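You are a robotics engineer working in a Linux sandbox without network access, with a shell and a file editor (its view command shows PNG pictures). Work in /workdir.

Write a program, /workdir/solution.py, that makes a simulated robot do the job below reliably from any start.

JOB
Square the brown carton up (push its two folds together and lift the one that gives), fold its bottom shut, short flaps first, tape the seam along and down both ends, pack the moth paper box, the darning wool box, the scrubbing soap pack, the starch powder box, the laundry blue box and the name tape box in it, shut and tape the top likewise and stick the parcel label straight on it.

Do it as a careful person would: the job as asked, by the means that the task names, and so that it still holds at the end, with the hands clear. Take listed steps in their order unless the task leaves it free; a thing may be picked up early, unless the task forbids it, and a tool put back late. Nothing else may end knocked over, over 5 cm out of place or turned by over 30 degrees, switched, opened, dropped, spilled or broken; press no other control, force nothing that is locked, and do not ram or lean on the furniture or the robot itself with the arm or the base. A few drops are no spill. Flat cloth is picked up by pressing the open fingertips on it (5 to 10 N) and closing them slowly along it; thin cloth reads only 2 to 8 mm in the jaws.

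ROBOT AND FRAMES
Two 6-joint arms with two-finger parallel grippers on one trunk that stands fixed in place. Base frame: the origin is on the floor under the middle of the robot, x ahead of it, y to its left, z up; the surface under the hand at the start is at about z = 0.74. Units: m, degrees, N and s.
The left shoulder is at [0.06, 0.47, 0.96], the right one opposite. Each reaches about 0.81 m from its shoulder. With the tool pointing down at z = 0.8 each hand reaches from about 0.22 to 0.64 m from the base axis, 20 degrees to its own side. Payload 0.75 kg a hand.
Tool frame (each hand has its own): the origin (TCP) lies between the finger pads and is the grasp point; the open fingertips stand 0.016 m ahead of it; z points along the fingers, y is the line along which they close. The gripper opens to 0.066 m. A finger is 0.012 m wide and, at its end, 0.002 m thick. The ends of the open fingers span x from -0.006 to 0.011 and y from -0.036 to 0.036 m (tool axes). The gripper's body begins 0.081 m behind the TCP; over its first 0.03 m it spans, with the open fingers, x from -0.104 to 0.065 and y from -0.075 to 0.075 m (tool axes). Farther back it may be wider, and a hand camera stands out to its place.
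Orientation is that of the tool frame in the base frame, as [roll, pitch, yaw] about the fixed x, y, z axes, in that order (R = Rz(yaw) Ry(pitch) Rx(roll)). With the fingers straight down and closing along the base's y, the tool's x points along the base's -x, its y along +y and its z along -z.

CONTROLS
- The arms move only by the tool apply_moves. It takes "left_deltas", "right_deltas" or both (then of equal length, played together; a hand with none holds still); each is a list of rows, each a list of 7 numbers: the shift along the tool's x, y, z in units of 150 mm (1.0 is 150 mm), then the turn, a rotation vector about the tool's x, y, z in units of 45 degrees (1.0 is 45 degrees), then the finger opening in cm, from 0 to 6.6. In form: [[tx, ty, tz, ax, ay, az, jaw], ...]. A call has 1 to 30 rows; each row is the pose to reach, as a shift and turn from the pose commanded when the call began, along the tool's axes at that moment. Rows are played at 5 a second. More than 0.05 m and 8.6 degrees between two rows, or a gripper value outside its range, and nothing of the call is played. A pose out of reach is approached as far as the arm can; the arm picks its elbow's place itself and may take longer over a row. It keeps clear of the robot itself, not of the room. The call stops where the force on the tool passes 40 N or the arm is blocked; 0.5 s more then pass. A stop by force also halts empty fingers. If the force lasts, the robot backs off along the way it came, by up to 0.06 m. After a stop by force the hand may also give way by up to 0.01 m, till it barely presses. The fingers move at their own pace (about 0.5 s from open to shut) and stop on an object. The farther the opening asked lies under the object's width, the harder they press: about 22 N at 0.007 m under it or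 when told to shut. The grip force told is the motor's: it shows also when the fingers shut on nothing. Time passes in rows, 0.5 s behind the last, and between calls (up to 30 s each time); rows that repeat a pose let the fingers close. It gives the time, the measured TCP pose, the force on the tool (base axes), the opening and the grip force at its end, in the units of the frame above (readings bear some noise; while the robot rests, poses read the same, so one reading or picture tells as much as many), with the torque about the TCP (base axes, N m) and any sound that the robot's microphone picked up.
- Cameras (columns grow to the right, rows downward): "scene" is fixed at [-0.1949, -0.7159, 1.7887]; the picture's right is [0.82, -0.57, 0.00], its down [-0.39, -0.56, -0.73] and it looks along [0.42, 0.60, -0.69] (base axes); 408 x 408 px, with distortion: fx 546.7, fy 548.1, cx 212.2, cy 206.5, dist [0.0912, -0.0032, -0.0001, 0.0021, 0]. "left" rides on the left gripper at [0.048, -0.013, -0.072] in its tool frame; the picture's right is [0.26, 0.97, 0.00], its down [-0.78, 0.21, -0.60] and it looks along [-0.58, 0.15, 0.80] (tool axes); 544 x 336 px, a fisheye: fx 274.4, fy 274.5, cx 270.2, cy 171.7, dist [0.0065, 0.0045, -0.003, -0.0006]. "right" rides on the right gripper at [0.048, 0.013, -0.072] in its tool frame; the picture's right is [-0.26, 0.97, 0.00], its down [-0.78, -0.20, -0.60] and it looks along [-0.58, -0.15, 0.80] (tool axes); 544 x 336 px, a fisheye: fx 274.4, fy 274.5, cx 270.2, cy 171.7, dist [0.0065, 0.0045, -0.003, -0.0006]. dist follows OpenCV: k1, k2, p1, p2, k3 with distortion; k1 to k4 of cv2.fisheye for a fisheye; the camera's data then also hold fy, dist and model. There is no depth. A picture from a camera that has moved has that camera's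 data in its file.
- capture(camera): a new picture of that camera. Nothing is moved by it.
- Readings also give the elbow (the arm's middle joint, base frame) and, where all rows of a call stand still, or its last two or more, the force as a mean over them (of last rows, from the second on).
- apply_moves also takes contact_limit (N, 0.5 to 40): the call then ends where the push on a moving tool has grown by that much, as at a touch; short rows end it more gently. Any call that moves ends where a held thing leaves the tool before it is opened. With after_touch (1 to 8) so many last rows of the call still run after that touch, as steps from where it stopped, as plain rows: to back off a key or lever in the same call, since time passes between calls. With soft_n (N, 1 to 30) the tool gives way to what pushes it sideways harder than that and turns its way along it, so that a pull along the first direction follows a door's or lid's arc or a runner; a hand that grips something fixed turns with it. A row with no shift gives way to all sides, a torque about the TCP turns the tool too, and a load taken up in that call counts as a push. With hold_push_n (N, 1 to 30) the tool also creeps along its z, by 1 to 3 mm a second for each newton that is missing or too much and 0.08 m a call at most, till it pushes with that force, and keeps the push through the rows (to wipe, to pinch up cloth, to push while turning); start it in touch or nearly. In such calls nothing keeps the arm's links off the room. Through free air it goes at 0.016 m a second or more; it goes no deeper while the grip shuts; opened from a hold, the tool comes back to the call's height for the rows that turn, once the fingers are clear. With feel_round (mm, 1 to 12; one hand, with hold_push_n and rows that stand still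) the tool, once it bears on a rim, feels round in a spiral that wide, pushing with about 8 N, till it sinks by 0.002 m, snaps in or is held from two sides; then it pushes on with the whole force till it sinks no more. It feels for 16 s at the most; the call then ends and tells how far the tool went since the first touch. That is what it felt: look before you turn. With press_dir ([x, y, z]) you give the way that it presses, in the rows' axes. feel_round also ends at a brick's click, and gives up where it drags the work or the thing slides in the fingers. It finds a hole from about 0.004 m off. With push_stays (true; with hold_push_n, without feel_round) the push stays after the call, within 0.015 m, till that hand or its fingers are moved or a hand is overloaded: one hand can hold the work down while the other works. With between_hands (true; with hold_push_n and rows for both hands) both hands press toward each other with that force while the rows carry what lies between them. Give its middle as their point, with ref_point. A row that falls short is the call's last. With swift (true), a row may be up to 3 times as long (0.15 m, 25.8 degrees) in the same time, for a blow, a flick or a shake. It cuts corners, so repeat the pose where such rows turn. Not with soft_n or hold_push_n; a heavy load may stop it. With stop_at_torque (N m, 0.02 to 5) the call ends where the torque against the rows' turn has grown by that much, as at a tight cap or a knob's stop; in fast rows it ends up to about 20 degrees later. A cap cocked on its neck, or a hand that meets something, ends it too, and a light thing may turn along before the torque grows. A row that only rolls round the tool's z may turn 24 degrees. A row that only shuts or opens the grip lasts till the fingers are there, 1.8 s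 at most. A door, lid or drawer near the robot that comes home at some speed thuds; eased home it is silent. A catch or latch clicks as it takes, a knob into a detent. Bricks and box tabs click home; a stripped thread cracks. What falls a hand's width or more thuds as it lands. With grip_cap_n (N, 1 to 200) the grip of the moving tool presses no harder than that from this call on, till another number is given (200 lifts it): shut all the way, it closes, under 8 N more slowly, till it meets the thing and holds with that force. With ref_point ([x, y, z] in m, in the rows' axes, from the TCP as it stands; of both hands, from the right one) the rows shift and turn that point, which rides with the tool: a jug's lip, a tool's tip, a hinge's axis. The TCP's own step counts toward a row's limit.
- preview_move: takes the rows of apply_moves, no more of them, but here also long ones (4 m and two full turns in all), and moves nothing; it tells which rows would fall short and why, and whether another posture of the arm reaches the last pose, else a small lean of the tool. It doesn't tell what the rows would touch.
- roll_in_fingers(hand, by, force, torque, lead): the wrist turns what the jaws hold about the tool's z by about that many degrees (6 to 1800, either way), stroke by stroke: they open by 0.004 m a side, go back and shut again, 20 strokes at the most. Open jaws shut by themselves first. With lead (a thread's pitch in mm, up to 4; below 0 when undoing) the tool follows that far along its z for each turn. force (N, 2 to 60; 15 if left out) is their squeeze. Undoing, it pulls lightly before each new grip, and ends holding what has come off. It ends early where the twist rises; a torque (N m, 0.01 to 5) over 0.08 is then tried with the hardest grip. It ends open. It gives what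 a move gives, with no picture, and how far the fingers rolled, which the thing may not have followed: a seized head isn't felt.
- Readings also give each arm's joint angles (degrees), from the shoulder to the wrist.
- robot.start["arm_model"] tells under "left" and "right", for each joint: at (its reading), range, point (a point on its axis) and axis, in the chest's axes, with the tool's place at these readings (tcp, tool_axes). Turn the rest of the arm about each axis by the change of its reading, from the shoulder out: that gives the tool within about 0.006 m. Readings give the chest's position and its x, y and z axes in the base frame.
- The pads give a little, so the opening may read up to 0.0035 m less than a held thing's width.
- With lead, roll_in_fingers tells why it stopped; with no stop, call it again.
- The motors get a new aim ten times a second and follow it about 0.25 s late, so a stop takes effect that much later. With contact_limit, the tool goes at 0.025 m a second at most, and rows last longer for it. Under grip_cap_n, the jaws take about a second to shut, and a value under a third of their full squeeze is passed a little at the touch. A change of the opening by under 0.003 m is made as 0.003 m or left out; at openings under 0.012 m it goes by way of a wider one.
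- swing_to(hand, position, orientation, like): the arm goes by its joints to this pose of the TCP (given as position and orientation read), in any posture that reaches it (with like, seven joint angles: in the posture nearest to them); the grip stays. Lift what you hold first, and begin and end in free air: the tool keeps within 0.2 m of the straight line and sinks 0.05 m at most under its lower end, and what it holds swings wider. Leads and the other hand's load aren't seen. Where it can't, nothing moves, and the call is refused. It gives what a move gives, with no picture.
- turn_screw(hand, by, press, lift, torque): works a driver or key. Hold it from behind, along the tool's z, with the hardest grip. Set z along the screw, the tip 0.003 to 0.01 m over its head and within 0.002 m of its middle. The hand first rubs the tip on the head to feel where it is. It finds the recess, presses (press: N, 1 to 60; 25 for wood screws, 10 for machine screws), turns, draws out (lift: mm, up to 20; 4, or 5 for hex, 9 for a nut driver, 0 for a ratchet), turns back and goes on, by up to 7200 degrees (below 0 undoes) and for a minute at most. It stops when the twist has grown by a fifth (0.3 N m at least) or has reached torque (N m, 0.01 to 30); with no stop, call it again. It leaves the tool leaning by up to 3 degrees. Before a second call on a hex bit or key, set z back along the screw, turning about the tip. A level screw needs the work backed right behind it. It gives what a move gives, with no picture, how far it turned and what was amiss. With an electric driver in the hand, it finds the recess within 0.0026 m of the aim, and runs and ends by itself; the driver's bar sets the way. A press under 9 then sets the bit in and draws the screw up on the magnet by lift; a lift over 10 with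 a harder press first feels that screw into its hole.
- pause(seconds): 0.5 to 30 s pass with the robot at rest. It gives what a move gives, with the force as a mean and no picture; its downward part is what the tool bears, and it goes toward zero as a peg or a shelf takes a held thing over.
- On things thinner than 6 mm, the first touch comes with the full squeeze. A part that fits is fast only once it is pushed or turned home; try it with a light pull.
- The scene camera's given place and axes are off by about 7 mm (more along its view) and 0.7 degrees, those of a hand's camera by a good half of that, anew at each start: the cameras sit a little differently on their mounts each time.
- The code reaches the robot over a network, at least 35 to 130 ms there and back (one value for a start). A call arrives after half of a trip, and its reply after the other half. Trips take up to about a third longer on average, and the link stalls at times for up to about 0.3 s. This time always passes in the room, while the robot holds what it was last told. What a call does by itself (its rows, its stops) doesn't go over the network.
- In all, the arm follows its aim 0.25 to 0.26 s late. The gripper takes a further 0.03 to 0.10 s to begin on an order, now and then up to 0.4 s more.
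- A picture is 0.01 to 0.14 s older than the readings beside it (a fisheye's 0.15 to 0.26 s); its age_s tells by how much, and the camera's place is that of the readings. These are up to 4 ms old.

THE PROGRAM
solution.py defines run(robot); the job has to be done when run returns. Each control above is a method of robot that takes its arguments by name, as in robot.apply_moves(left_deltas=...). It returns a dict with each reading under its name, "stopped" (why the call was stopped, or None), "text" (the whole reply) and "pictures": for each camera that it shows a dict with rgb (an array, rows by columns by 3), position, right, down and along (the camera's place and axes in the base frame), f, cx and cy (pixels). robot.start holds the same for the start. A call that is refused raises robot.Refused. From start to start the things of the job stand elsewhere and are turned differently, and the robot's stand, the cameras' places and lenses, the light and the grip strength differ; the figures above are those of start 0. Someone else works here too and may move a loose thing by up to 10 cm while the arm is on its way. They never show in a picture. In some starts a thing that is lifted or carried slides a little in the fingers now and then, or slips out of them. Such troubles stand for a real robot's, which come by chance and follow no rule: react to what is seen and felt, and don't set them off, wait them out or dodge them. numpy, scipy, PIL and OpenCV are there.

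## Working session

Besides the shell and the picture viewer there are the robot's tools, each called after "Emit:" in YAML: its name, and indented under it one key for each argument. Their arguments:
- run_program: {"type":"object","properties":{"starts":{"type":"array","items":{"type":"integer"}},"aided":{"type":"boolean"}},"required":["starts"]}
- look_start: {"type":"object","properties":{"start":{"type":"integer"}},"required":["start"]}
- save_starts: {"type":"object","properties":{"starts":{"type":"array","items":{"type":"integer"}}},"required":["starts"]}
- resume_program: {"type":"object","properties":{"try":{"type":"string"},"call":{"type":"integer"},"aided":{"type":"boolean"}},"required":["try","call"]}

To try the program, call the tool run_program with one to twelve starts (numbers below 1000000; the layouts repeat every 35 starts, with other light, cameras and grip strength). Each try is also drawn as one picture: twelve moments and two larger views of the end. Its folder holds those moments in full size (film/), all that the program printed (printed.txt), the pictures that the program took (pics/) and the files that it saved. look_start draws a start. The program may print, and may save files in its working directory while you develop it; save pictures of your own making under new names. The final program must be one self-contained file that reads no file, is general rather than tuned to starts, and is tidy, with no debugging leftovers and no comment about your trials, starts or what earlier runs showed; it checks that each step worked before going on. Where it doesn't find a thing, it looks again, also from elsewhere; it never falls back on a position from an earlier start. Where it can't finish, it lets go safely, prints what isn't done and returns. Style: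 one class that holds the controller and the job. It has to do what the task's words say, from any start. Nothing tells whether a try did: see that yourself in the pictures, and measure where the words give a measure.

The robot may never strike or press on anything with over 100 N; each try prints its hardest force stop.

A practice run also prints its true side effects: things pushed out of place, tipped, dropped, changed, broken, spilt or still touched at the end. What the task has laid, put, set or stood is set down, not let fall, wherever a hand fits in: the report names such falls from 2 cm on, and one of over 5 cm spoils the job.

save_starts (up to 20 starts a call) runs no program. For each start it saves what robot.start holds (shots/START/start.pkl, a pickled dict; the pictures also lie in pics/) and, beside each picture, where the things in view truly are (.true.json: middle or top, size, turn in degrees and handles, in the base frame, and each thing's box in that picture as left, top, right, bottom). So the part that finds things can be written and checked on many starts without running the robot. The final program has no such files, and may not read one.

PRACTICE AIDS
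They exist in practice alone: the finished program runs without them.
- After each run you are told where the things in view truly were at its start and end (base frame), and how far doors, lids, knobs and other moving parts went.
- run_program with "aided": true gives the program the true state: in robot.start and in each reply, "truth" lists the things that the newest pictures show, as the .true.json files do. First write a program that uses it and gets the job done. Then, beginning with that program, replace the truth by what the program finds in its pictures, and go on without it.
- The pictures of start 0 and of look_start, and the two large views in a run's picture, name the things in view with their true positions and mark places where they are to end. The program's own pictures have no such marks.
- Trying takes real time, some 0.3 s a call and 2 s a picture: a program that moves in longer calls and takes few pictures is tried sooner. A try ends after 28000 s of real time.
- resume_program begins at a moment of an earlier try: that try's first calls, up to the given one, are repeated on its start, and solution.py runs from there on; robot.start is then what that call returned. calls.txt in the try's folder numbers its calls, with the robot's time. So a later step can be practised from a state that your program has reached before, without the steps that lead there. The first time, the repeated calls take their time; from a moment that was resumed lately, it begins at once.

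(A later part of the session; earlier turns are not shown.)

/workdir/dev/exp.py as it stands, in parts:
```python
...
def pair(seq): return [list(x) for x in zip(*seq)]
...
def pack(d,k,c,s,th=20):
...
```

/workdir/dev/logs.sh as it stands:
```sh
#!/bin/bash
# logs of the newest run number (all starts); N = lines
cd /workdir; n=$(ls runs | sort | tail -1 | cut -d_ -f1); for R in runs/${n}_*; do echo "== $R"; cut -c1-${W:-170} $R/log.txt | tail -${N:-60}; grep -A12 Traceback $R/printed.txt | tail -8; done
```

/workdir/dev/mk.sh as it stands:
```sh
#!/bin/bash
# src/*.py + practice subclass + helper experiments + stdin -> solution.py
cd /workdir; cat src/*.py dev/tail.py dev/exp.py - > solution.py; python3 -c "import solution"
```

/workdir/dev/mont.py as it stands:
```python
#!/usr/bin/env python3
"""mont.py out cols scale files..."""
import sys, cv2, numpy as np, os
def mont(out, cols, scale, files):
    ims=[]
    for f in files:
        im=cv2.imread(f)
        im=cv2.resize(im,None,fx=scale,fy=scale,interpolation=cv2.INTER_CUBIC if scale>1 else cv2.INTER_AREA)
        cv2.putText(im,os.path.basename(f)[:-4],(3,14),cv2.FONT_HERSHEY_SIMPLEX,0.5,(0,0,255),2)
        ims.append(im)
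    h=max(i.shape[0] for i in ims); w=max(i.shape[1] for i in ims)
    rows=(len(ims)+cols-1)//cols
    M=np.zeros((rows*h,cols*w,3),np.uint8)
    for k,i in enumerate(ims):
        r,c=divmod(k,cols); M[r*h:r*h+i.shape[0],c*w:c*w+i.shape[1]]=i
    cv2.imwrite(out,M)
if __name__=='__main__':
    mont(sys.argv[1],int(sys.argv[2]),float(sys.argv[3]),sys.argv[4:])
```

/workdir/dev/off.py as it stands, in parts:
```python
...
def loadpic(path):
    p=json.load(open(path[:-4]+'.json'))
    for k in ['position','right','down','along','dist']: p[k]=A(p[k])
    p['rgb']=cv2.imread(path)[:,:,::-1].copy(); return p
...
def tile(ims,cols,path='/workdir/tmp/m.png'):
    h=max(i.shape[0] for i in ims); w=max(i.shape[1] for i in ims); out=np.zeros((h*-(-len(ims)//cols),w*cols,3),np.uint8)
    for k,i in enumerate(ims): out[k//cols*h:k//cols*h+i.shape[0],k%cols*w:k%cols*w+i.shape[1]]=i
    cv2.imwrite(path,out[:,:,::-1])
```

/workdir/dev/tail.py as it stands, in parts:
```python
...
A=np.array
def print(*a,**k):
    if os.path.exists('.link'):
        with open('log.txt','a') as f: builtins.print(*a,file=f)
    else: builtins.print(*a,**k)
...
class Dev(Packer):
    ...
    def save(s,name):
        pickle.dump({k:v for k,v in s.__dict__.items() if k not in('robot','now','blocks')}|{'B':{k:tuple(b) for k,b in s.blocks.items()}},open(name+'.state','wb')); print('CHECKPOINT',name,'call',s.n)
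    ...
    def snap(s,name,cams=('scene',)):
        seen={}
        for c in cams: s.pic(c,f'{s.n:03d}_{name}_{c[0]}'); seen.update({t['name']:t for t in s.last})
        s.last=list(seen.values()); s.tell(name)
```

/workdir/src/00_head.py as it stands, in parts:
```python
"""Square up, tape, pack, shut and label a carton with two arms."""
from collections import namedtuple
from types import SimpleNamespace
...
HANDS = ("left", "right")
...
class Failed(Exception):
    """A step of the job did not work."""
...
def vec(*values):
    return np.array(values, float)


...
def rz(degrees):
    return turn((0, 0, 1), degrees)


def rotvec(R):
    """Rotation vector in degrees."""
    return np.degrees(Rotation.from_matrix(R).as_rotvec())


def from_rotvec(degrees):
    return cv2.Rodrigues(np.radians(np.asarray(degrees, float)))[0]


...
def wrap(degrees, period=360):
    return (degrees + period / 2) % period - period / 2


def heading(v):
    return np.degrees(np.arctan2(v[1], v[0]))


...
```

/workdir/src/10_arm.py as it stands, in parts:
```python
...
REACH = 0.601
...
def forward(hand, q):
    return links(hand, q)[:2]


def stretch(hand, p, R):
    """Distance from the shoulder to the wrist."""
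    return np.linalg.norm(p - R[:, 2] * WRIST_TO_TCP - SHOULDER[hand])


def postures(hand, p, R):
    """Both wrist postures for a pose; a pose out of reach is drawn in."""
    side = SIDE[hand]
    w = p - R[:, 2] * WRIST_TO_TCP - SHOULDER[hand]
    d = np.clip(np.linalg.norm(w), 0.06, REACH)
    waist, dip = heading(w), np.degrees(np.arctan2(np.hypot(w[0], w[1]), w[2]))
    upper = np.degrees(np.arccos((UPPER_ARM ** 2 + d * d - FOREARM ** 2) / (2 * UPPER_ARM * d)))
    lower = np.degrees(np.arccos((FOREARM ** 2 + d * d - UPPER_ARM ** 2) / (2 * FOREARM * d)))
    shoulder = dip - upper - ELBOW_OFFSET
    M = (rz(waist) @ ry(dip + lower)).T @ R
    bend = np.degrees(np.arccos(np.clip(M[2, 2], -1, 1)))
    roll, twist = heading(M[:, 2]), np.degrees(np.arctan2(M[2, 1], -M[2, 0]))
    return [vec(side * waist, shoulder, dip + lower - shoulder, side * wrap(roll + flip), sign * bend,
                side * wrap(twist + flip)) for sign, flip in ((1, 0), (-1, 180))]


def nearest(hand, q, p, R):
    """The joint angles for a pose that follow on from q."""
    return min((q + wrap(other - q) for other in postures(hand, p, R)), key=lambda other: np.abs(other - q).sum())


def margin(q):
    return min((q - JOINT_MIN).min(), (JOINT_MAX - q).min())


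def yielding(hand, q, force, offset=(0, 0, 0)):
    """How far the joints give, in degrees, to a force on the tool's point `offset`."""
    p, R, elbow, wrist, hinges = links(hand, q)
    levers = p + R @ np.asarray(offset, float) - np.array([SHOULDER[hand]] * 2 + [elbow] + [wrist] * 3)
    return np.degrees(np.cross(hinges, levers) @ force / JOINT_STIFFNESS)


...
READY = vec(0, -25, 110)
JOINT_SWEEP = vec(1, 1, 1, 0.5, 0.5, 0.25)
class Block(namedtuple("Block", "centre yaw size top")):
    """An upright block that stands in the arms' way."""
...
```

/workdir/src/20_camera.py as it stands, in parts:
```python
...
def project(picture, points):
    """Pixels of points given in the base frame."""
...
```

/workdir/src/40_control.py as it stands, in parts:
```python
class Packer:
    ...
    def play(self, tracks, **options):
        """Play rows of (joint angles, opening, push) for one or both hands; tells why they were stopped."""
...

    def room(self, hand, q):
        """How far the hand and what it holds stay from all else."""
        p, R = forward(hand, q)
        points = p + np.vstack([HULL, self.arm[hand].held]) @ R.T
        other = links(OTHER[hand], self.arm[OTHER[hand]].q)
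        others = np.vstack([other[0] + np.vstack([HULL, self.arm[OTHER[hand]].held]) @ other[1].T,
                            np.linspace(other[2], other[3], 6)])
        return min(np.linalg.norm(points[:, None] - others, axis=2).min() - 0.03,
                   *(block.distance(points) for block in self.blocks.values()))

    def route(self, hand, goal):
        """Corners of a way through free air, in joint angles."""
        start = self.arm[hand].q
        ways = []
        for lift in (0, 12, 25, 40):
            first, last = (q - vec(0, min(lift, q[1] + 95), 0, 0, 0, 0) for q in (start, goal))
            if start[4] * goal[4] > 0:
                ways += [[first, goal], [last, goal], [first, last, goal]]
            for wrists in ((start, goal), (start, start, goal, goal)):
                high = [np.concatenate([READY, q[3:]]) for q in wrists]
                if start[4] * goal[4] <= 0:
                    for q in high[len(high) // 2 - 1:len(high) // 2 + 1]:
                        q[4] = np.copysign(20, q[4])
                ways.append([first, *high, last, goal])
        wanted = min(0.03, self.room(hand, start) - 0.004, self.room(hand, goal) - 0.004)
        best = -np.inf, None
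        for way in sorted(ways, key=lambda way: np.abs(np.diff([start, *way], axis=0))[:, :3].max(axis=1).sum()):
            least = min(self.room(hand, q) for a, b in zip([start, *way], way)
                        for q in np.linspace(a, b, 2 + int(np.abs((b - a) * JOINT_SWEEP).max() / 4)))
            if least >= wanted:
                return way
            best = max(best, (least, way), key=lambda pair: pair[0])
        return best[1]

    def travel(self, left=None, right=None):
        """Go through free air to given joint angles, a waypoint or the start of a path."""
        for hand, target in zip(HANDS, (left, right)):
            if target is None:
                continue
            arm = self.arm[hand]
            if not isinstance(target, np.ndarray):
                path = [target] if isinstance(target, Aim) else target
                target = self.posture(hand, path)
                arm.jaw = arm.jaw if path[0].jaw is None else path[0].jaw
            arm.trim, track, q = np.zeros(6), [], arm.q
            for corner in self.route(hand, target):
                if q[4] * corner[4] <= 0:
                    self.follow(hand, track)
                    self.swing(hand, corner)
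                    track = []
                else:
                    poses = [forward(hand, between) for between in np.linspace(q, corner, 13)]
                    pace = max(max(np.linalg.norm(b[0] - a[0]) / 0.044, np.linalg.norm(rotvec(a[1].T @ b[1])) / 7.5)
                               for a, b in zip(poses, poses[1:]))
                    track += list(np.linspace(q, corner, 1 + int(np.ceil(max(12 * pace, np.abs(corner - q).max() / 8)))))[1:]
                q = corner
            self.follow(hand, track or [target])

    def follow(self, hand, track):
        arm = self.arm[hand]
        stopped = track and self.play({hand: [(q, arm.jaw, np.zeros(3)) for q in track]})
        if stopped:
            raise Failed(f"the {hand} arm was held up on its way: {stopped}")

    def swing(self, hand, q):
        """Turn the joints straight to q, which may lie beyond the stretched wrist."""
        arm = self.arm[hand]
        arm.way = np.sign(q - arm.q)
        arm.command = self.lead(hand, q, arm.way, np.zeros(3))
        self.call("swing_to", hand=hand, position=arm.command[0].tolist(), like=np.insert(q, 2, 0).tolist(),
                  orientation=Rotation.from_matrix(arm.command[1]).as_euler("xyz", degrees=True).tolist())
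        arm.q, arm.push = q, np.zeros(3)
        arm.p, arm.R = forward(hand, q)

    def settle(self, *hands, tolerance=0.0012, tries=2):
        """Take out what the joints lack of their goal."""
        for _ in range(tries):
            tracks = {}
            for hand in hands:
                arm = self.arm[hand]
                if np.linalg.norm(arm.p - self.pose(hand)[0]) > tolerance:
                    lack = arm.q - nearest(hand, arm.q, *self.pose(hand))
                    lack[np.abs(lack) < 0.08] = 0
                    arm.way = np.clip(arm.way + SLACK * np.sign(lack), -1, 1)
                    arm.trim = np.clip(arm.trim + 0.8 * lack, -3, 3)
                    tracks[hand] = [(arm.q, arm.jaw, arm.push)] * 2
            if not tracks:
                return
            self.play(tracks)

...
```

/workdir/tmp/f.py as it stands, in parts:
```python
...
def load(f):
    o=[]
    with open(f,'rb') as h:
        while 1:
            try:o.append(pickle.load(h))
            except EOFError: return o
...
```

Emit:
resume_program:
  try: "055_start5"
  call: 288

```text
start 5: the program ran to its end; ended at 576 s after 18 calls; force stops 0; side effects: none; picture: runs/056_start5/film.png
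truly, at the start (base frame, m): brown carton middle [0.403, 0.074, 0.742], turned -79.0 degrees; moth paper box middle [0.477, 0.498, 0.752], turned 127.0 degrees; brown carton inside top [0.359, 0.066, 0.828], turned -79.0 degrees; darning wool box middle [0.687, 0.393, 0.755], turned 31.0 degrees; scrubbing soap pack middle [0.443, 0.347, 0.757], turned 75.0 degrees; starch powder box middle [0.604, 0.106, 0.759], turned -163.0 degrees; laundry blue box middle [0.366, 0.48, 0.755], turned -98.0 degrees; name tape box middle [0.585, 0.244, 0.753], turned 147.0 degrees; parcel label middle [0.446, -0.499, 0.815], turned -71.0 degrees; brown carton front bottom flap middle [0.311, 0.057, 0.742], turned to 0.0 degrees (shut 90.0, open 0.0); brown carton left bottom flap middle [0.308, 0.092, 0.749], turned to 0.0 degrees (shut 90.0, open 0.0); brown carton back bottom flap middle [0.342, -0.11, 0.752], turned to 0.0 degrees (shut 90.0, open 0.0); brown carton left wall middle [0.396, 0.109, 0.749], turned to 2.0 degrees (shut 90.0, open 0.0); brown carton back wall middle [0.434, -0.093, 0.752], turned to 178.0 degrees (shut 90.0, open 0.0); brown carton left top flap middle [0.485, 0.125, 0.749], turned to 0.0 degrees (shut 90.0, open 0.0); brown carton front top flap middle [0.495, 0.092, 0.742], turned to 0.0 degrees (shut 90.0, open 0.0)
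truly, at the end (base frame, m): brown carton middle [0.299, 0.019, 0.792], turned 96.0 degrees; moth paper box middle [0.477, 0.498, 0.752], turned 127.0 degrees; brown carton inside top [0.386, 0.028, 0.748], turned 96.0 degrees; darning wool box middle [0.687, 0.393, 0.755], turned 31.0 degrees; scrubbing soap pack middle [0.443, 0.347, 0.757], turned 75.0 degrees; starch powder box middle [0.606, 0.106, 0.759], turned -164.0 degrees; laundry blue box middle [0.366, 0.48, 0.755], turned -98.0 degrees; name tape box middle [0.585, 0.244, 0.753], turned 147.0 degrees; parcel label middle [0.446, -0.499, 0.815], turned -71.0 degrees
truly, parts that move: brown carton front bottom flap turns from 90 (shut) to 0 (open) degrees: 0 at the start, 0 to 0 on the way, 0 at the end; brown carton left bottom flap turns from 90 (shut) to 0 (open) degrees: 0 at the start, 0 to 89.9 on the way, 89.9 at the end; brown carton back bottom flap turns from 90 (shut) to 0 (open) degrees: 0 at the start, 0 to 90.1 on the way, 90.1 at the end; brown carton left wall turns from 90 (shut) to 0 (open) degrees: 2 at the start, 2 to 90.1 on the way, 90.1 at the end; brown carton back wall turns from 90 (shut) to 0 (open) degrees: 178 at the start, 89.9 to 178 on the way, 89.9 at the end; brown carton left top flap turns from 90 (shut) to 0 (open) degrees: 0 at the start, 0 to 0 on the way, 0 at the end; brown carton front top flap turns from 90 (shut) to 0 (open) degrees: 0 at the start, -37.1 to 0 on the way, -37 at the end; brown carton back top flap turns from 90 (shut) to 0 (open) degrees: -36.4 at the start, -36.4 to -36.4 on the way, -36.4 at the end
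```

```bash
cd /workdir; W=200 dev/logs.sh
```

```text
== runs/056_start5
left None [0 -25 110 0 28 0] [-0 -25 110 -1 28 1]
left None [-0 -25 110 -1 -28 1] [0 -26 110 -0 -28 0]
left None [0 -25 110 -90 28 40] [-0 -25 110 -90 28 40]
left None [-0 -25 110 -90 -28 40] [-0 -24 111 -90 -28 40]
left None [0 -25 110 120 28 -100] [0 -25 110 121 28 -102]
left None [0 -25 110 121 -28 -102] [0 -26 110 121 -28 -102]
right None [0 -25 110 0 -28 0] [0 -25 110 0 -28 -1]
right None [0 -25 110 0 28 -1] [0 -25 110 1 28 -1]
right None [0 -25 110 -90 -28 40] [0 -25 110 -90 -28 40]
right None [0 -25 110 -90 28 40] [-0 -24 110 -91 28 41]
right None [0 -25 110 120 -28 -100] [-0 -25 110 120 -27 -100]
right None [-0 -25 110 120 28 -100] [0 -26 111 120 27 -100]
```

```bash
cd /workdir
python3 - <<'E'
import re
s=open('src/40_control.py').read()
s=s.replace('''                    self.follow(hand, track)
                    self.swing(hand, corner)
                    track = []
''','''                    track += list(np.linspace(q, corner, 6))[1:]
''')
a=s.index('    def swing'); b=s.index('    def settle'); s=s[:a]+s[b:]
open('src/40_control.py','w').write(s)
E
dev/mk.sh <<'E'
def run(robot):
    d=Dev(robot,'055_start5/placed'); c=A([0.386,0.028,0]); s=rz(-84)[:,0]
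    d.blocks['carton']=Block(c,heading(s),(0.26,0.3),0.93)
    for k in range(6): c,s=pack(d,k,c,s)
    d.snap('packed'); d.save('packed')
E
```

```text
(no output)
```

Emit:
resume_program:
  try: "055_start5"
  call: 288
  aided: true

```text
start 5: the program crashed; ended at 542 s after 8 calls; force stops 0; side effects: post moth is still touched; picture: runs/057_start5/film.png
truly, at the start (base frame, m): brown carton middle [0.403, 0.074, 0.742], turned -79.0 degrees; moth paper box middle [0.477, 0.498, 0.752], turned 127.0 degrees; brown carton inside top [0.359, 0.066, 0.828], turned -79.0 degrees; darning wool box middle [0.687, 0.393, 0.755], turned 31.0 degrees; scrubbing soap pack middle [0.443, 0.347, 0.757], turned 75.0 degrees; starch powder box middle [0.604, 0.106, 0.759], turned -163.0 degrees; laundry blue box middle [0.366, 0.48, 0.755], turned -98.0 degrees; name tape box middle [0.585, 0.244, 0.753], turned 147.0 degrees; parcel label middle [0.446, -0.499, 0.815], turned -71.0 degrees; brown carton front bottom flap middle [0.311, 0.057, 0.742], turned to 0.0 degrees (shut 90.0, open 0.0); brown carton left bottom flap middle [0.308, 0.092, 0.749], turned to 0.0 degrees (shut 90.0, open 0.0); brown carton back bottom flap middle [0.342, -0.11, 0.752], turned to 0.0 degrees (shut 90.0, open 0.0); brown carton left wall middle [0.396, 0.109, 0.749], turned to 2.0 degrees (shut 90.0, open 0.0); brown carton back wall middle [0.434, -0.093, 0.752], turned to 178.0 degrees (shut 90.0, open 0.0); brown carton left top flap middle [0.485, 0.125, 0.749], turned to 0.0 degrees (shut 90.0, open 0.0); brown carton front top flap middle [0.495, 0.092, 0.742], turned to 0.0 degrees (shut 90.0, open 0.0)
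truly, at the end (base frame, m): brown carton middle [0.299, 0.019, 0.792], turned 96.0 degrees; brown carton inside top [0.386, 0.028, 0.748], turned 96.0 degrees; darning wool box middle [0.687, 0.393, 0.755], turned 31.0 degrees; scrubbing soap pack middle [0.443, 0.347, 0.757], turned 75.0 degrees; starch powder box middle [0.606, 0.106, 0.759], turned -164.0 degrees; laundry blue box middle [0.366, 0.48, 0.755], turned -98.0 degrees; name tape box middle [0.585, 0.244, 0.753], turned 147.0 degrees; parcel label middle [0.446, -0.499, 0.815], turned -71.0 degrees; label feeder middle [0.47, -0.49, 0.777], turned -71.0 degrees; red tape gun middle [0.593, -0.317, 0.769], turned 2.0 degrees; brown carton left top flap middle [0.398, -0.094, 0.882], turned to 0.0 degrees (shut 90.0, open 0.0)
truly, parts that move: brown carton front bottom flap turns from 90 (shut) to 0 (open) degrees: 0 at the start, 0 to 0 on the way, 0 at the end; brown carton left bottom flap turns from 90 (shut) to 0 (open) degrees: 0 at the start, 0 to 0 on the way, 0 at the end; brown carton back bottom flap turns from 90 (shut) to 0 (open) degrees: 0 at the start, 0 to 90.1 on the way, 90.1 at the end; brown carton left wall turns from 90 (shut) to 0 (open) degrees: 2 at the start, 2 to 2 on the way, 2 at the end; brown carton back wall turns from 90 (shut) to 0 (open) degrees: 178 at the start, 89.9 to 178 on the way, 89.9 at the end; brown carton left top flap turns from 90 (shut) to 0 (open) degrees: 0 at the start, 0 to 0 on the way, 0 at the end; brown carton front top flap turns from 90 (shut) to 0 (open) degrees: 0 at the start, -37 to 0 on the way, -37 at the end; brown carton right top flap turns from 90 (shut) to 0 (open) degrees: -0 at the start, -0 to -0 on the way, -0 at the end
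Traceback (most recent call last):
  File "solution.py", line 759, in run
    for k in range(6): c,s=pack(d,k,c,s)
                           ~~~~^^^^^^^^^
  File "solution.py", line 753, in pack
    d.travel(left=path); d.go(h,path[1:4],step=0.015); d.settle(h); d.go(h,path[4],step=0.008); d.show('in',h); d.snap('in%d'%k,['left'])
    ~~~~~~~~^^^^^^^^^^^
  File "solution.py", line 410, in travel
    self.follow(hand, track or [target])
    ~~~~~~~~~~~^^^^^^^^^^^^^^^^^^^^^^^^^
  File "solution.py", line 416, in follow
    raise Failed(f"the {hand} arm was held up on its way: {stopped}")
<run_path>.Failed: the left arm was held up on its way: out of reach
```

```bash
cd /workdir; rm tmp/m.png; W=130 dev/logs.sh | grep -v 'T in'; R=runs/$(ls runs | tail -1); python3 dev/mont.py tmp/m.png 4 0.6 $R/*_in?_l.png $R/*_out?_l.png $R/*_s.png
```

```text
== runs/057_start5
  took w 54.2 54.2 of 54.0 [-0.8 0.0 -2.8]
moth paper box [(21, 57, 0.525), (11, 57, 0.525)]
  !! 295 left JUMP
  >> 296 left hand out of reach, approached as far as the arm can: row 16 (row 16: the arm can't take that pose from this posture;
  File "solution.py", line 759, in run
    for k in range(6): c,s=pack(d,k,c,s)
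                           ~~~~^^^^^^^^^
  File "solution.py", line 753, in pack
    d.travel(left=path); d.go(h,path[1:4],step=0.015); d.settle(h); d.go(h,path[4],step=0.008); d.show('in',h); d.snap('in%d'%k,['left'])
    ~~~~~~~~^^^^^^^^^^^
  File "solution.py", line 410, in travel
    self.follow(hand, track or [target])[ WARN:0@0.019] global loadsave.cpp:275 findDecoder imread_('runs/057_start5/*_in?_l.png'): can't open/read file: check file path/integrity
Traceback (most recent call last):
  File "/workdir/dev/mont.py", line 18, in <module>
    mont(sys.argv[1],int(sys.argv[2]),float(sys.argv[3]),sys.argv[4:])
    ~~~~^^^^^^^^^^^^^^^^^^^^^^^^^^^^^^^^^^^^^^^^^^^^^^^^^^^^^^^^^^^^^^
  File "/workdir/dev/mont.py", line 8, in mont
    im=cv2.resize(im,None,fx=scale,fy=scale,interpolation=cv2.INTER_CUBIC if scale>1 else cv2.INTER_AREA)
cv2.error: OpenCV(4.12.0) /io/opencv/modules/imgproc/src/resize.cpp:4208: error: (-215:Assertion failed) !ssize.empty() in function 'resize'
```

View /workdir/tmp/m.png

```text
The path /workdir/tmp/m.png does not exist. Please provide a valid path.
```

```bash
cd /workdir; python3 - <<'E'
s=open('src/40_control.py').read()
a=s.index('    def posture'); b=s.index('    def room')
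s=s[:a]+s[b:]
a=s.index('    def route'); b=s.index('    def settle')
s=s[:a]+'''    def route(self, hand, goal):
        """Corners of a way through free air, in joint angles. The wrist is stretched in a step of its own."""
        start, ways = self.arm[hand].q, []
        for lifts in itertools.product((0, 12, 25, 40), repeat=2):
            first, last = (q - vec(0, np.clip(q[1] + 95, 0, lift), 0, 0, 0, 0) for q, lift in zip((start, goal), lifts))
            if start[4] * goal[4] > 0:
                ways.append([start, first, last, goal])
            for station in (first[:3], last[:3], READY):
                before, after = (np.concatenate([station, q[3:]]) for q in (start, goal))
                if start[4] * goal[4] > 0:
                    ways.append([start, first, before, after, last, goal])
                    continue
                for q in (before, after):
                    bent = [vec(*q[:4], np.copysign(20, end[4]), q[5]) for end in (start, goal)]
                    ways.append([start, first, before, *bent, after, last, goal])
        wanted = min(0.03, self.room(hand, start) - 0.004, self.room(hand, goal) - 0.004)
        best = -np.inf, None
        for way in sorted(ways, key=lambda way: np.abs(np.diff(way, axis=0) * JOINT_SWEEP).max(axis=1).sum()):
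            least = np.inf
            for q in (q for a, b in zip(way, way[1:])
                      for q in np.linspace(a, b, 2 + int(np.abs((b - a) * JOINT_SWEEP).max() / 4))):
                least = min(least, self.room(hand, q))
                if least <= best[0]:
                    break
            if least >= wanted:
                return way
            best = max(best, (least, way), key=lambda pair: pair[0])
        return best[1]

    def travel(self, left=None, right=None):
        """Go through free air to given joint angles, a waypoint or the start of a path."""
        for hand, target in zip(HANDS, (left, right)):
            if target is None:
                continue
            arm = self.arm[hand]
            if not isinstance(target, np.ndarray):
                path = [target] if isinstance(target, Aim) else target
                target = posture(hand, path)[1]
                arm.jaw = arm.jaw if path[0].jaw is None else path[0].jaw
            arm.trim, track = np.zeros(6), []
            way = self.route(hand, target)
            for a, b in zip(way, way[1:]):
                poses = [forward(hand, q) for q in np.linspace(a, b, 13)]
                pace = max(max(np.linalg.norm(end[0] - begin[0]) / 0.044, np.linalg.norm(rotvec(begin[1].T @ end[1])) / 7.5)
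                           for begin, end in zip(poses, poses[1:]))
                count = int(np.ceil(max(12 * pace, np.abs(b - a).max() / 8) - 1e-6))
                track += list(np.linspace(a, b, 1 + (7 if a[4] * b[4] < 0 else count)))[1:]
            stopped = self.play({hand: [(q, arm.jaw, np.zeros(3)) for q in track or [target]]})
            if stopped:
                raise Failed(f"the {hand} arm was held up on its way: {stopped}")

'''+s[b:]
open('src/40_control.py','w').write(s)
s=open('src/10_arm.py').read()
s=s.replace('''def yielding(''','''def ease(hand, start, path):
    """How well the arm follows a path from these joint angles: 1 is with ease, below 0 it cannot."""
    q, least = start, 1.0
    for a, b in zip([path[0], *path], path):
        spin = rotvec(a.R.T @ b.R)
        count = 1 + int(max(np.linalg.norm(b.p - a.p) / 0.04, np.linalg.norm(spin) / 12))
        for t in np.arange(1, count + 1) / count:
            p, R = a.p + t * (b.p - a.p), a.R @ from_rotvec(t * spin)
            q = nearest(hand, q, p, R)
            least = min(least, margin(q) / 10, (abs(q[4]) - 6) / 10, (REACH - 0.002 - stretch(hand, p, R)) / 0.02)
    return least


def posture(hand, path):
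    """The ease of a path and the joint angles to begin it with; the wrist bent forward is preferred."""
    options = []
    for q in postures(hand, path[0].p, path[0].R):
        options.append((ease(hand, q, path), q))
        if options[-1][0] > 0.8:
            break
    return max(options, key=lambda option: option[0] + 0.1 * (option[1][4] > 0))


def yielding(''')
open('src/10_arm.py','w').write(s)
s=open('src/00_head.py').read().replace('from collections','import itertools\nfrom collections'); open('src/00_head.py','w').write(s)
E
dev/mk.sh <<'E'
def run(robot):
    d=Dev(robot,'055_start5/placed'); c=A([0.386,0.028,0]); s=rz(-84)[:,0]
    d.blocks['carton']=Block(c,heading(s),(0.26,0.3),0.93)
    for k in range(6): c,s=pack(d,k,c,s)
    d.snap('packed'); d.save('packed')
E
```

```text
(no output)
```

Emit:
resume_program:
  try: "055_start5"
  call: 288
  aided: true

```text
start 5: the program crashed; ended at 754 s after 119 calls; force stops 3, the hardest at 47 N; side effects: post blue on the floor; picture: runs/058_start5/film.png
truly, at the start (base frame, m): brown carton middle [0.403, 0.074, 0.742], turned -79.0 degrees; moth paper box middle [0.477, 0.498, 0.752], turned 127.0 degrees; brown carton inside top [0.359, 0.066, 0.828], turned -79.0 degrees; darning wool box middle [0.687, 0.393, 0.755], turned 31.0 degrees; scrubbing soap pack middle [0.443, 0.347, 0.757], turned 75.0 degrees; starch powder box middle [0.604, 0.106, 0.759], turned -163.0 degrees; laundry blue box middle [0.366, 0.48, 0.755], turned -98.0 degrees; name tape box middle [0.585, 0.244, 0.753], turned 147.0 degrees; parcel label middle [0.446, -0.499, 0.815], turned -71.0 degrees; brown carton front bottom flap middle [0.311, 0.057, 0.742], turned to 0.0 degrees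 (shut 90.0, open 0.0); brown carton left bottom flap middle [0.308, 0.092, 0.749], turned to 0.0 degrees (shut 90.0, open 0.0); brown carton back bottom flap middle [0.342, -0.11, 0.752], turned to 0.0 degrees (shut 90.0, open 0.0); brown carton left wall middle [0.396, 0.109, 0.749], turned to 2.0 degrees (shut 90.0, open 0.0); brown carton back wall middle [0.434, -0.093, 0.752], turned to 178.0 degrees (shut 90.0, open 0.0); brown carton left top flap middle [0.485, 0.125, 0.749], turned to 0.0 degrees (shut 90.0, open 0.0); brown carton front top flap middle [0.495, 0.092, 0.742], turned to 0.0 degrees (shut 90.0, open 0.0)
truly, at the end (base frame, m): brown carton middle [0.364, -0.054, 0.919], turned 114.0 degrees; moth paper box middle [0.486, 0.502, 0.752], turned 127.0 degrees; brown carton inside top [0.331, -0.069, 0.829], turned 114.0 degrees; scrubbing soap pack middle [0.429, 0.294, 0.757], turned 76.0 degrees; starch powder box middle [0.57, 0.108, 0.759], turned -162.0 degrees; name tape box middle [0.585, 0.244, 0.753], turned 147.0 degrees; parcel label middle [0.446, -0.499, 0.815], turned -71.0 degrees; brown carton front bottom flap middle [0.322, -0.073, 0.872], turned to 90.1 degrees (shut 90.0, open 0.0); brown carton right bottom flap middle [0.296, 0.003, 0.828], turned to 89.8 degrees (shut 90.0, open 0.0); brown carton front top flap middle [0.447, -0.016, 0.91], turned to 24.4 degrees (shut 90.0, open 0.0); brown carton back bottom flap middle [0.328, -0.067, 0.785], turned to 90.0 degrees (shut 90.0, open 0.0); brown carton right wall middle [0.321, 0.061, 0.833], turned to 89.0 degrees (shut 90.0, open 0.0); brown carton left wall middle [0.421, -0.161, 0.833], turned to 89.0 degrees (shut 90.0, open 0.0); brown carton back wall middle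 [0.378, -0.045, 0.746], turned to 91.0 degrees (shut 90.0, open 0.0); brown carton right top flap middle [0.402, 0.099, 0.841], turned to -1.3 degrees (shut 90.0, open 0.0); brown carton left top flap middle [0.503, -0.124, 0.841], turned to 0.0 degrees (shut 90.0, open 0.0)
truly, parts that move: brown carton front bottom flap turns from 90 (shut) to 0 (open) degrees: 0 at the start, 0 to 90.2 on the way, 90.1 at the end; brown carton left bottom flap turns from 90 (shut) to 0 (open) degrees: 0 at the start, 0 to 89.9 on the way, 89.9 at the end; brown carton back bottom flap turns from 90 (shut) to 0 (open) degrees: 0 at the start, 0 to 90.1 on the way, 90 at the end; brown carton left wall turns from 90 (shut) to 0 (open) degrees: 2 at the start, 2 to 90.1 on the way, 89 at the end; brown carton back wall turns from 90 (shut) to 0 (open) degrees: 178 at the start, 89.9 to 178 on the way, 91 at the end; brown carton left top flap turns from 90 (shut) to 0 (open) degrees: 0 at the start, 0 to 0 on the way, 0 at the end; brown carton front top flap turns from 90 (shut) to 0 (open) degrees: 0 at the start, -52 to 57.1 on the way, 24.4 at the end; brown carton right top flap turns from 90 (shut) to 0 (open) degrees: -0 at the start, -7.2 to -0 on the way, -1.3 at the end
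Traceback (most recent call last):
  File "solution.py", line 769, in run
    for k in range(6): c,s=pack(d,k,c,s)
                           ~~~~^^^^^^^^^
  File "solution.py", line 764, in pack
    d.grip(h,size[1]*100+0.9,4); d.go(h,path[3:0:-1],step=0.015); d.snap('out%d'%k,['left']); c,s=inside(d); t=d.T[name]; x=A(t['centre'])-c
                                                                                                  ~~~~~~^^^
  File "solution.py", line 666, in inside
    t=[t for t in d.last if t['name']=='brown carton inside'][0]; c=A(t['top'],float); c[2]=0; return c,rz(wrap(t['yaw']+90,180)-90)[:,0]
      ~~~~~~~~~~~~~~~~~~~~~~~~~~~~~~~~~~~~~~~~~~~~~~~~~~~~~~~^^^
IndexError: list index out of range
```

```bash
cd /workdir; W=130 dev/logs.sh | grep -v '   T '; R=runs/$(ls runs | tail -1); python3 dev/mont.py tmp/m.png 4 0.6 $R/*_in?_l.png $R/*_out?_l.png $R/*_s.png 2>&1 | tail -1
```

```text
== runs/058_start5
  >> 294 stopped in row 2 (left hand): the force on the tool passed its limit at 47 N (the readings are from after the stop); the 
  took w 40.6 16.5 of 54.0 [-0.4 0.8 -2.3]
moth paper box [(21, 57, 0.525), (11, 57, 0.525)]
301 in L p[0.351 0.002 0.779] e[-1 4 -3] r[1 0 0] F[-1 0 1] w0.0 q[35 57 -51]
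  -> [-461 149 752] 31 0
bring darning wool box left 30 0
  took w 49.6 49.6 of 50.0 [-0.4 -0.7 -2.2]
{'name': 'darning wool box', 'centre': [0.542, 0.419, 0.755], 'size': [0.088, 0.05, 0.03], 'yaw': 121.0, 'tilt': 0, 'foot_top_z': 
  took w 49.0 49.0 of 50.0 [0.7 0.1 -2.1]
darning wool box [(23, 68, 0.561), (0, 68, 0.561)]
335 in L p[0.348 0.054 0.786] e[0 0 -1] r[0 0 0] F[0 0 1] w49.0 q[23 68 -45]
  -> [-41 -46 762] 0 0
  took w 0.0 0.0 of 52.0 [0.0 0.0 -0.3]
scrubbing soap pack [(27, 26, 0.506), (-16, 26, 0.506)]
354 in L p[0.421 0.007 0.790] e[-2 1 -2] r[0 0 0] F[-0 0 2] w0.0 q[-11 26 -26]
  -> [-260 71 757] -20 0
bring starch powder box left 45 0
  >> 360 the left forearm leant on something, up to 8 N
  >> 361 the left forearm leant on something, up to 9 N
  >> 362 the left forearm leant on something, up to 5 N
  >> 364 the left forearm leant on something, up to 11 N
  >> 365 the left forearm leant on something, up to 12 N
  >> 366 the left forearm leant on something, up to 12 N
  >> 367 the left forearm leant on something, up to 12 N
  >> 368 the left forearm leant on something, up to 9 N
  took w 46.1 27.8 of 50.0 [0.7 -1.7 -1.8]
{'name': 'starch powder box', 'centre': [0.574, 0.102, 0.759], 'size': [0.08, 0.05, 0.038], 'yaw': -162.0, 'tilt': 0, 'foot_top_z'
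  !! 373 left REACH
  !! 374 left REACH
  !! 375 left REACH
  !! 376 left REACH
  !! 377 left LIMIT [36 70 26 -7 79 55] REACH
  !! 378 left LIMIT [36 70 26 -7 79 55] REACH
  !! 379 left LIMIT [36 70 26 -7 79 55] REACH
  !! 380 left LIMIT [36 70 26 -7 79 55] REACH
  !! 381 left LIMIT [36 70 26 -7 79 55] REACH
  took w 37.4 0.6 of 50.0 [3.3 -2.2 -0.3]
starch powder box [(31, 39, 0.55), (-25, 39, 0.55)]
  !! 382 left REACH
387 in L p[0.406 0.061 0.787] e[-10 -0 -8] r[1 1 -1] F[3 0 4] w0.6 q[-20 39 -18]
  -> [-32 351 759] 77 0
  took w 47.8 47.8 of 48.0 [-0.6 -0.4 -2.5]
laundry blue box [(18, 54, 0.58), (-26, 54, 0.58)]
  >> 402 stopped in row 2 (left hand): the force on the tool passed its limit at 47 N (the readings are from after the stop); the 
  >> 403 stopped in row 9 (left hand): the force on the tool passed its limit at 43 N (the readings are from after the stop); the 
403 in L p[0.244 -0.132 0.905] e[0 0 0] r[0 0 0] F[1 -0 5] w49.9 q[20 57 -1]
  >> 405 heard: thud
  File "solution.py", line 769, in run
    for k in range(6): c,s=pack(d,k,c,s)
                           ~~~~^^^^^^^^^
  File "solution.py", line 764, in pack
    d.grip(h,size[1]*100+0.9,4); d.go(h,path[3:0:-1],step=0.015); d.snap('out%d'%k,['left']); c,s=inside(d); t=d.T[name]; x=A(t['centre'])-c
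                                                                                                  ~~~~~~^^^
  File "solution.py", line 666, in inside
    t=[t for t in d.last if t['name']=='brown carton inside'][0]; c=A(t['top'],float); c[2]=0; return c,rz(wrap(t['yaw']+90,180)-90)[:,0]
```

View /workdir/tmp/m.png

```text
The path /workdir/tmp/m.png does not exist. Please provide a valid path.
```

```bash
cd /workdir
python3 - <<'E'
exec(open('dev/off.py').read())
ims=[]
for n in (1,4,9,14,19,24,29,34):
    p=start(n)['pictures']['scene']; ims.append(cv2.resize(p['rgb'][50:408,90:408],None,fx=1.2,fy=1.2,interpolation=cv2.INTER_CUBIC))
tile(ims,4)
p=start(1)['pictures']['scene']; print({k:v for k,v in p.items() if k!='rgb'})
E
```

```text
{'position': array([-0.4858, -1.537 ,  2.2123]), 'right': array([ 0.8513, -0.5247,  0.    ]), 'down': array([-0.3143, -0.5099, -0.8008]), 'along': array([ 0.4202,  0.6817, -0.599 ]), 'f': 556.1, 'cx': 212.2, 'cy': 206.5, 'fy': 557.5, 'dist': array([ 0.0912, -0.0032, -0.0001,  0.0021,  0.    ]), 'model': 'radial', 'age_s': 0.078}
```

View /workdir/tmp/m.png

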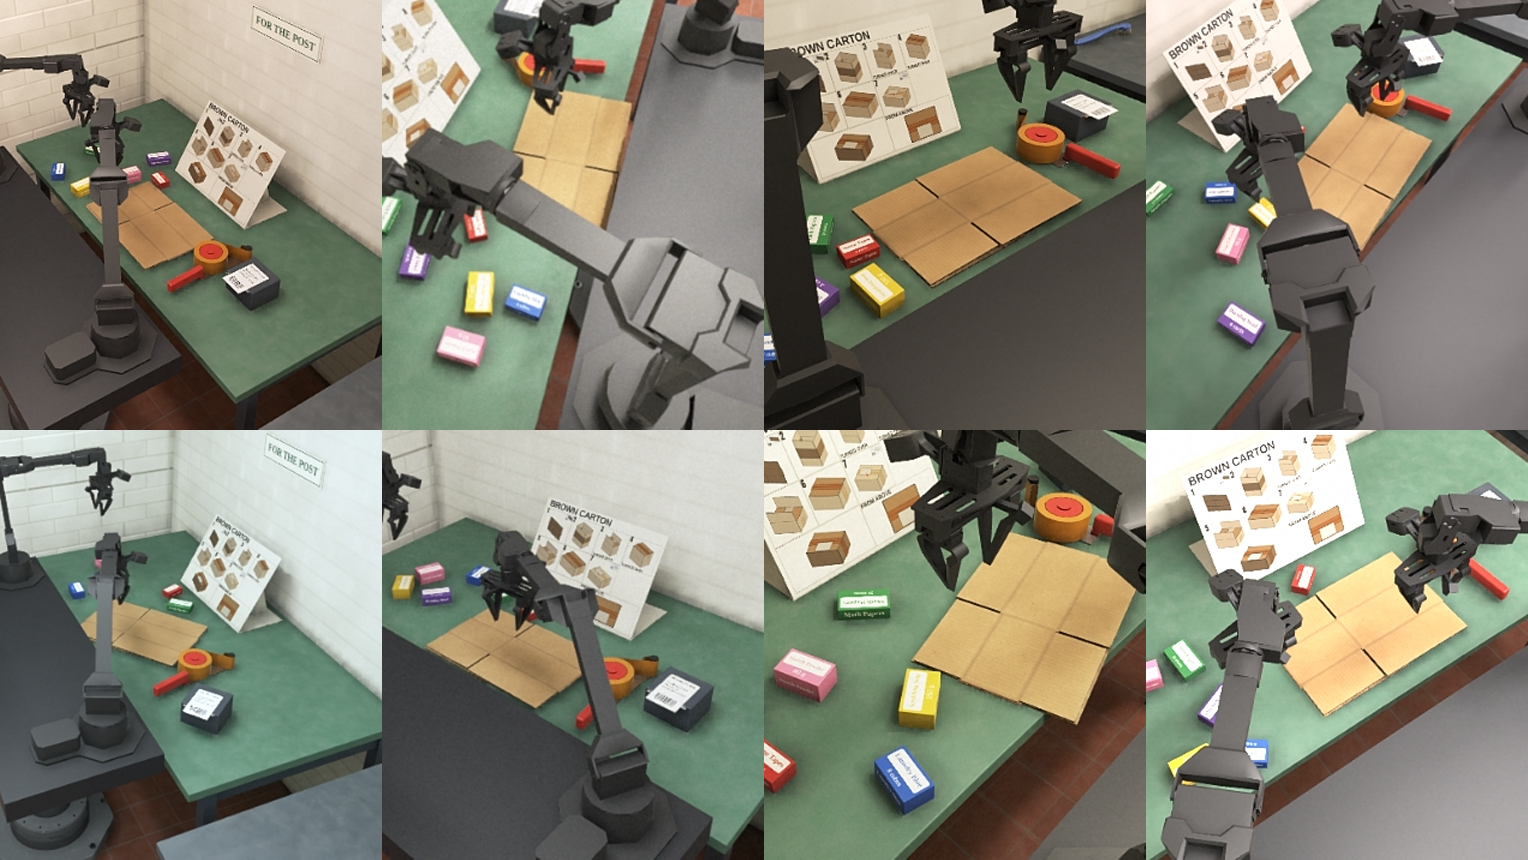

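```bash
cd /workdir; ls -d runs/006*; ls runs/006_start0 | head -40 | tr '\n' ' '; sed -n '/^def run/,$p' $(ls -d runs/006* | head -1)/solution.py; python3 - <<'E'
exec(open('dev/off.py').read())
for n in (0,1,5):
    m=start(n)['arm_model']['left']; print(str(m)[:900] if n==0 else '')
E
```

```text
runs/006_start36
runs/006_start6
def run(robot):
    d=Dev(robot); rng=np.random.default_rng(1); L=[]
    d.swing('right',[0.3,-0.35,1.02],DOWN)
    d.swing('left',[0.4,0.4,1.0],DOWN)
    k=0
    while k<26:
        p=A([rng.uniform(.3,.6),rng.uniform(.12,.5),rng.uniform(.92,1.05)])
        z=unit(A([.45,.36,.74])-p+rng.normal(0,.03,3))
        R=Rz(0)@frame(z,Rz(rng.uniform(-100,100))@A([0,1,0]))
        R=R@Ry(20)
        if not ik('left',p,R) or margin(ik('left',p,R)[0])<8: continue
        if d.swing('left',p,R):
            d.pic('left',f'c{k:02d}'); L.append(('left',p,R,d.r|{'pictures':0,'truth':0})); k+=1
    d.swing('left',[0.3,0.45,1.02],DOWN)
    for h in HANDS:
        k=0
        while k<25:
            p=A([rng.uniform(.28,.65),-SG[h]*rng.uniform(-.1,.45),rng.uniform(.93,1.12)])
            z=unit(A([rng.uniform(-.3,1),SG[h]*rng.uniform(-.3,1.5),rng.uniform(-1.2,0)]))
            R=frame(z,Rz(rng.uniform(-100,100))@A([0,1,0]))
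            if not ik(h,p,R) or margin(ik(h,p,R)[0])<12: continue
            if d.swing(h,p,R):
                L.append((h,p,R,d.r|{'pictures':0,'truth':0})); k+=1
                if k%3==0:
                    for v in ([0,0,.03],[0,0,-.03],[0,.03,0],[0,-.03,0]):
                        d.rel(h,v,quiet=True); L.append((h,*d.cmd[h],d.r|{'pictures':0,'truth':0}))
        d.swing(h,[0.3,-SG[h]*.45,1.02],DOWN)
    pickle.dump(L,open('L.pkl','wb'))
{'at': [14.49, -19.66, 0.0, 110.76, -0.05, 90.01, 14.37], 'range': [[-175.0, 175.0], [-104.0, 70.0], [0.0, 0.0], [2.0, 178.0], [-175.0, 175.0], [-105.0, 126.0], [-175.0, 175.0]], 'point': [[0.06, 0.47, -0.048], [0.06, 0.47, 0.0], [0.06, 0.47, 0.0], [0.0166, 0.4812, 0.3025], [0.2102, 0.4312, 0.2987], [0.307, 0.4062, 0.2967], [0.3051, 0.4068, 0.192]], 'axis': [[0.0, 0.0, -1.0], [0.2501, 0.9682, 0.0], [0.0, 0.0, 0.0], [0.2501, 0.9682, 0.0], [-0.968, 0.2501, 0.0193], [0.2502, 0.9682, 0.0009], [0.0186, -0.0057, 0.9998]], 'slides': [False, False, False, False, False, False, False], 'tcp': [0.3034, 0.4073, 0.097], 'tool_axes': [[-0.9998, 0.0012, 0.0178], [0.0013, 1.0, 0.0057], [-0.0178, 0.0057, -0.9998]]}

ls: cannot access 'runs/006_start0': No such file or directory
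```

```bash
cd /workdir; ls runs/006_start36 | tr '\n' ' ' | cut -c1-300; python3 - <<'E'
exec(open('dev/off.py').read())
ims=[]
for k in (0,3,7,11):
    p=loadpic(f'runs/006_start36/c{k:02d}.png'); im=p['rgb'].copy()
    for t in p['truth']:
        if t['name'].endswith(('box','pack')): cv2.circle(im,tuple(project(p,A(t['centre'])).astype(int).tolist()),3,(255,0,0),-1)
    ims.append(im)
for n in (1,9): ims.append(start(n)['pictures']['left' if n==1 else 'right']['rgb'])
print([k for k in p]); tile(ims,3)
E
```

```text
L.pkl c00.json c00.png c01.json c01.png c02.json c02.png c03.json c03.png c04.json c04.png c05.json c05.png c06.json c06.png c07.json c07.png c08.json c08.png c09.json c09.png c10.json c10.png c11.json c11.png c12.json c12.png c13.json c13.png c14.json c14.png c15.json c15.png c16.json c16.png c17.j
['position', 'right', 'down', 'along', 'f', 'cx', 'cy', 'fy', 'dist', 'model', 'age_s', 'truth', 'read', 'rgb']
```

View /workdir/tmp/m.png

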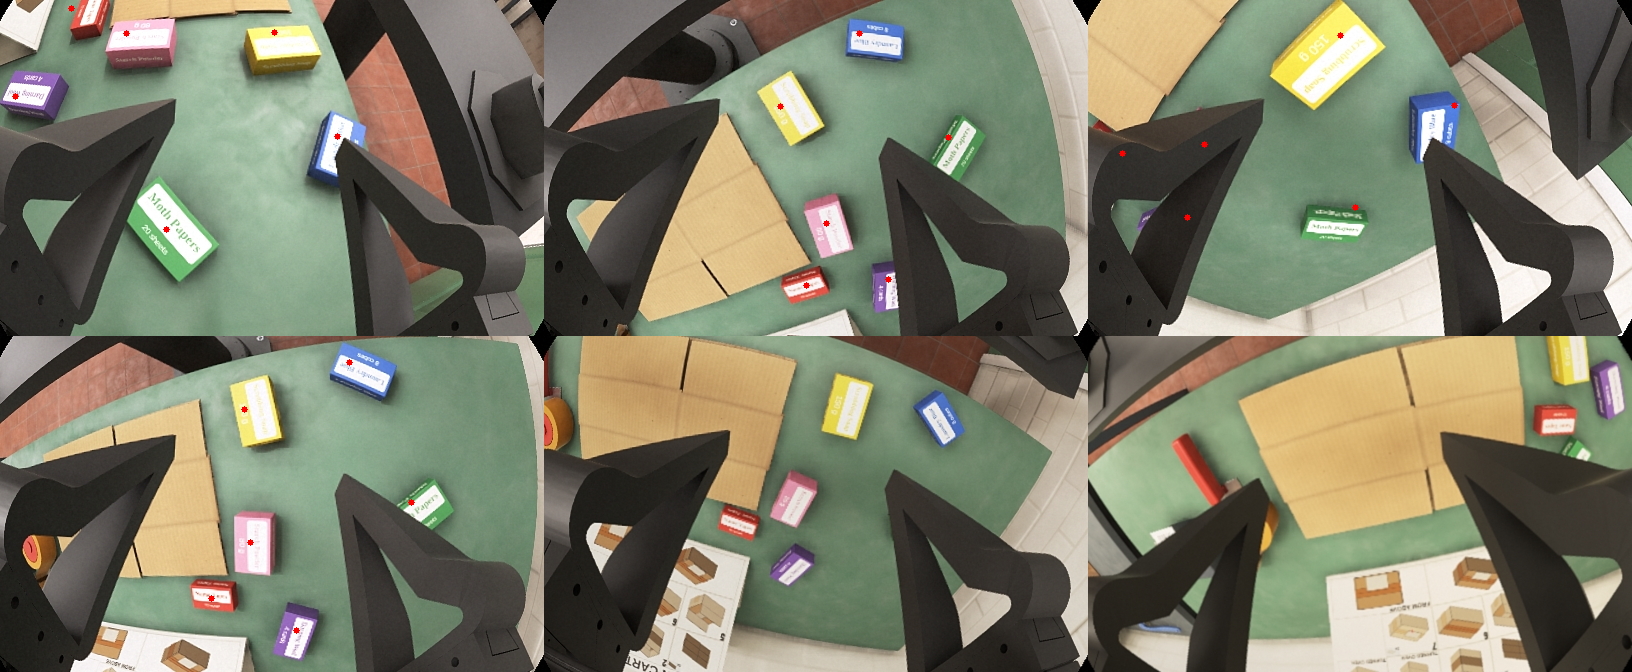

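```bash
cd /workdir; cat > tmp/col.py <<'E'
exec(open('dev/off.py').read())
from collections import defaultdict
S=defaultdict(list); tab=[]
def hsv(rgb): return cv2.cvtColor(rgb.astype(np.float32)/255,cv2.COLOR_RGB2HSV)
for n in range(40):
  for cam in HANDS:
    p=start(n)['pictures'][cam]; H=hsv(p['rgb']); m=(H[...,0]>100)&(H[...,0]<175)&(H[...,1]>.12)&(H[...,1]<.5)&(H[...,2]>.25)
    if m.sum()<3000: continue
    t=np.median(p['rgb'][m],0); tab.append(t); g=(A([.72,1,.82])/(t/t[1])); H=hsv(np.clip(p['rgb']*g,0,255)); S['table'].append(H[m][::50])
    for th in json.load(open(f'shots/{n}/pics/000_{cam}.true.json'))['things']:
        if 'box' in th and th['name'].endswith(('box','pack','gun','back wall','feeder')):
            l,t_,r,b=th['box']; x=H[max(t_,0):b,max(l,0):r].reshape(-1,3); x=x[(x[:,2]>.2)&(x[:,1]>.2)&~((x[:,0]>120)&(x[:,0]<160)&(x[:,1]<.42))]; S[th['name']].append(x[::3])
tab=A(tab); print(len(tab),'table R/G',np.percentile(tab[:,0]/tab[:,1],[0,10,50,90,100]).round(2),'B/G',np.percentile(tab[:,2]/tab[:,1],[0,10,50,90,100]).round(2),'G',np.percentile(tab[:,1],[0,10,50,90,100]))
im=np.zeros((300,720*2,3),np.uint8)
for k,v in S.items():
    x=np.vstack(v); h=np.histogram(x[:,0],72,(0,360))[0]; pk=h.argmax()*5+2.5; y=x[np.abs(wrap(x[:,0]-pk))<22]; P=[1,5,50,95,99]
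    print(f'{k:26s}',len(y),'H',(np.percentile(wrap(y[:,0]-pk),P)+pk).round(0),'S',np.percentile(y[:,1],P).round(2),'V',np.percentile(y[:,2],P).round(2))
    for hh,s,v_ in x[np.random.permutation(len(x))[:6000]]: im[int(299-s*299),int(hh*4)%1440]=cv2.cvtColor(np.float32([[[hh,s,max(v_,.7)]]]),cv2.COLOR_HSV2RGB)[0,0]*255
cv2.imwrite('tmp/m.png',im[:,:,::-1])
E
python3 tmp/col.py
```

```text
78 table R/G [0.7  0.76 0.8  0.84 0.86] B/G [0.7  0.77 0.82 0.86 0.93] G [114.  126.  150.  192.5 222. ]
table                      80282 H [130. 136. 142. 147. 149.] S [0.22 0.24 0.28 0.3  0.33] V [0.33 0.42 0.58 0.82 0.91]
moth paper box             7972 H [118. 126. 131. 134. 136.] S [0.33 0.43 0.48 0.53 0.57] V [0.23 0.29 0.56 0.73 0.8 ]
darning wool box           16952 H [238. 245. 259. 263. 264.] S [0.21 0.23 0.39 0.46 0.49] V [0.27 0.33 0.6  0.84 0.91]
scrubbing soap pack        30112 H [50. 52. 64. 79. 83.] S [0.22 0.3  0.55 0.71 0.75] V [0.28 0.43 0.82 0.99 1.  ]
starch powder box          10886 H [323. 326. 340. 352. 360.] S [0.2  0.21 0.3  0.4  0.42] V [0.35 0.43 0.7  0.91 0.94]
laundry blue box           20275 H [197. 202. 217. 222. 223.] S [0.21 0.25 0.58 0.69 0.71] V [0.29 0.39 0.73 0.96 1.  ]
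name tape box              11958 H [ 1.  4.  7. 22. 28.] S [0.22 0.28 0.56 0.7  0.74] V [0.23 0.31 0.68 0.88 0.92]
brown carton back wall     288827 H [39. 42. 50. 64. 68.] S [0.25 0.28 0.35 0.41 0.43] V [0.4  0.6  0.77 0.9  0.94]
red tape gun               4735 H [ 5.  6.  8. 21. 28.] S [0.3  0.4  0.62 0.75 0.78] V [0.23 0.28 0.55 0.9  0.91]
```

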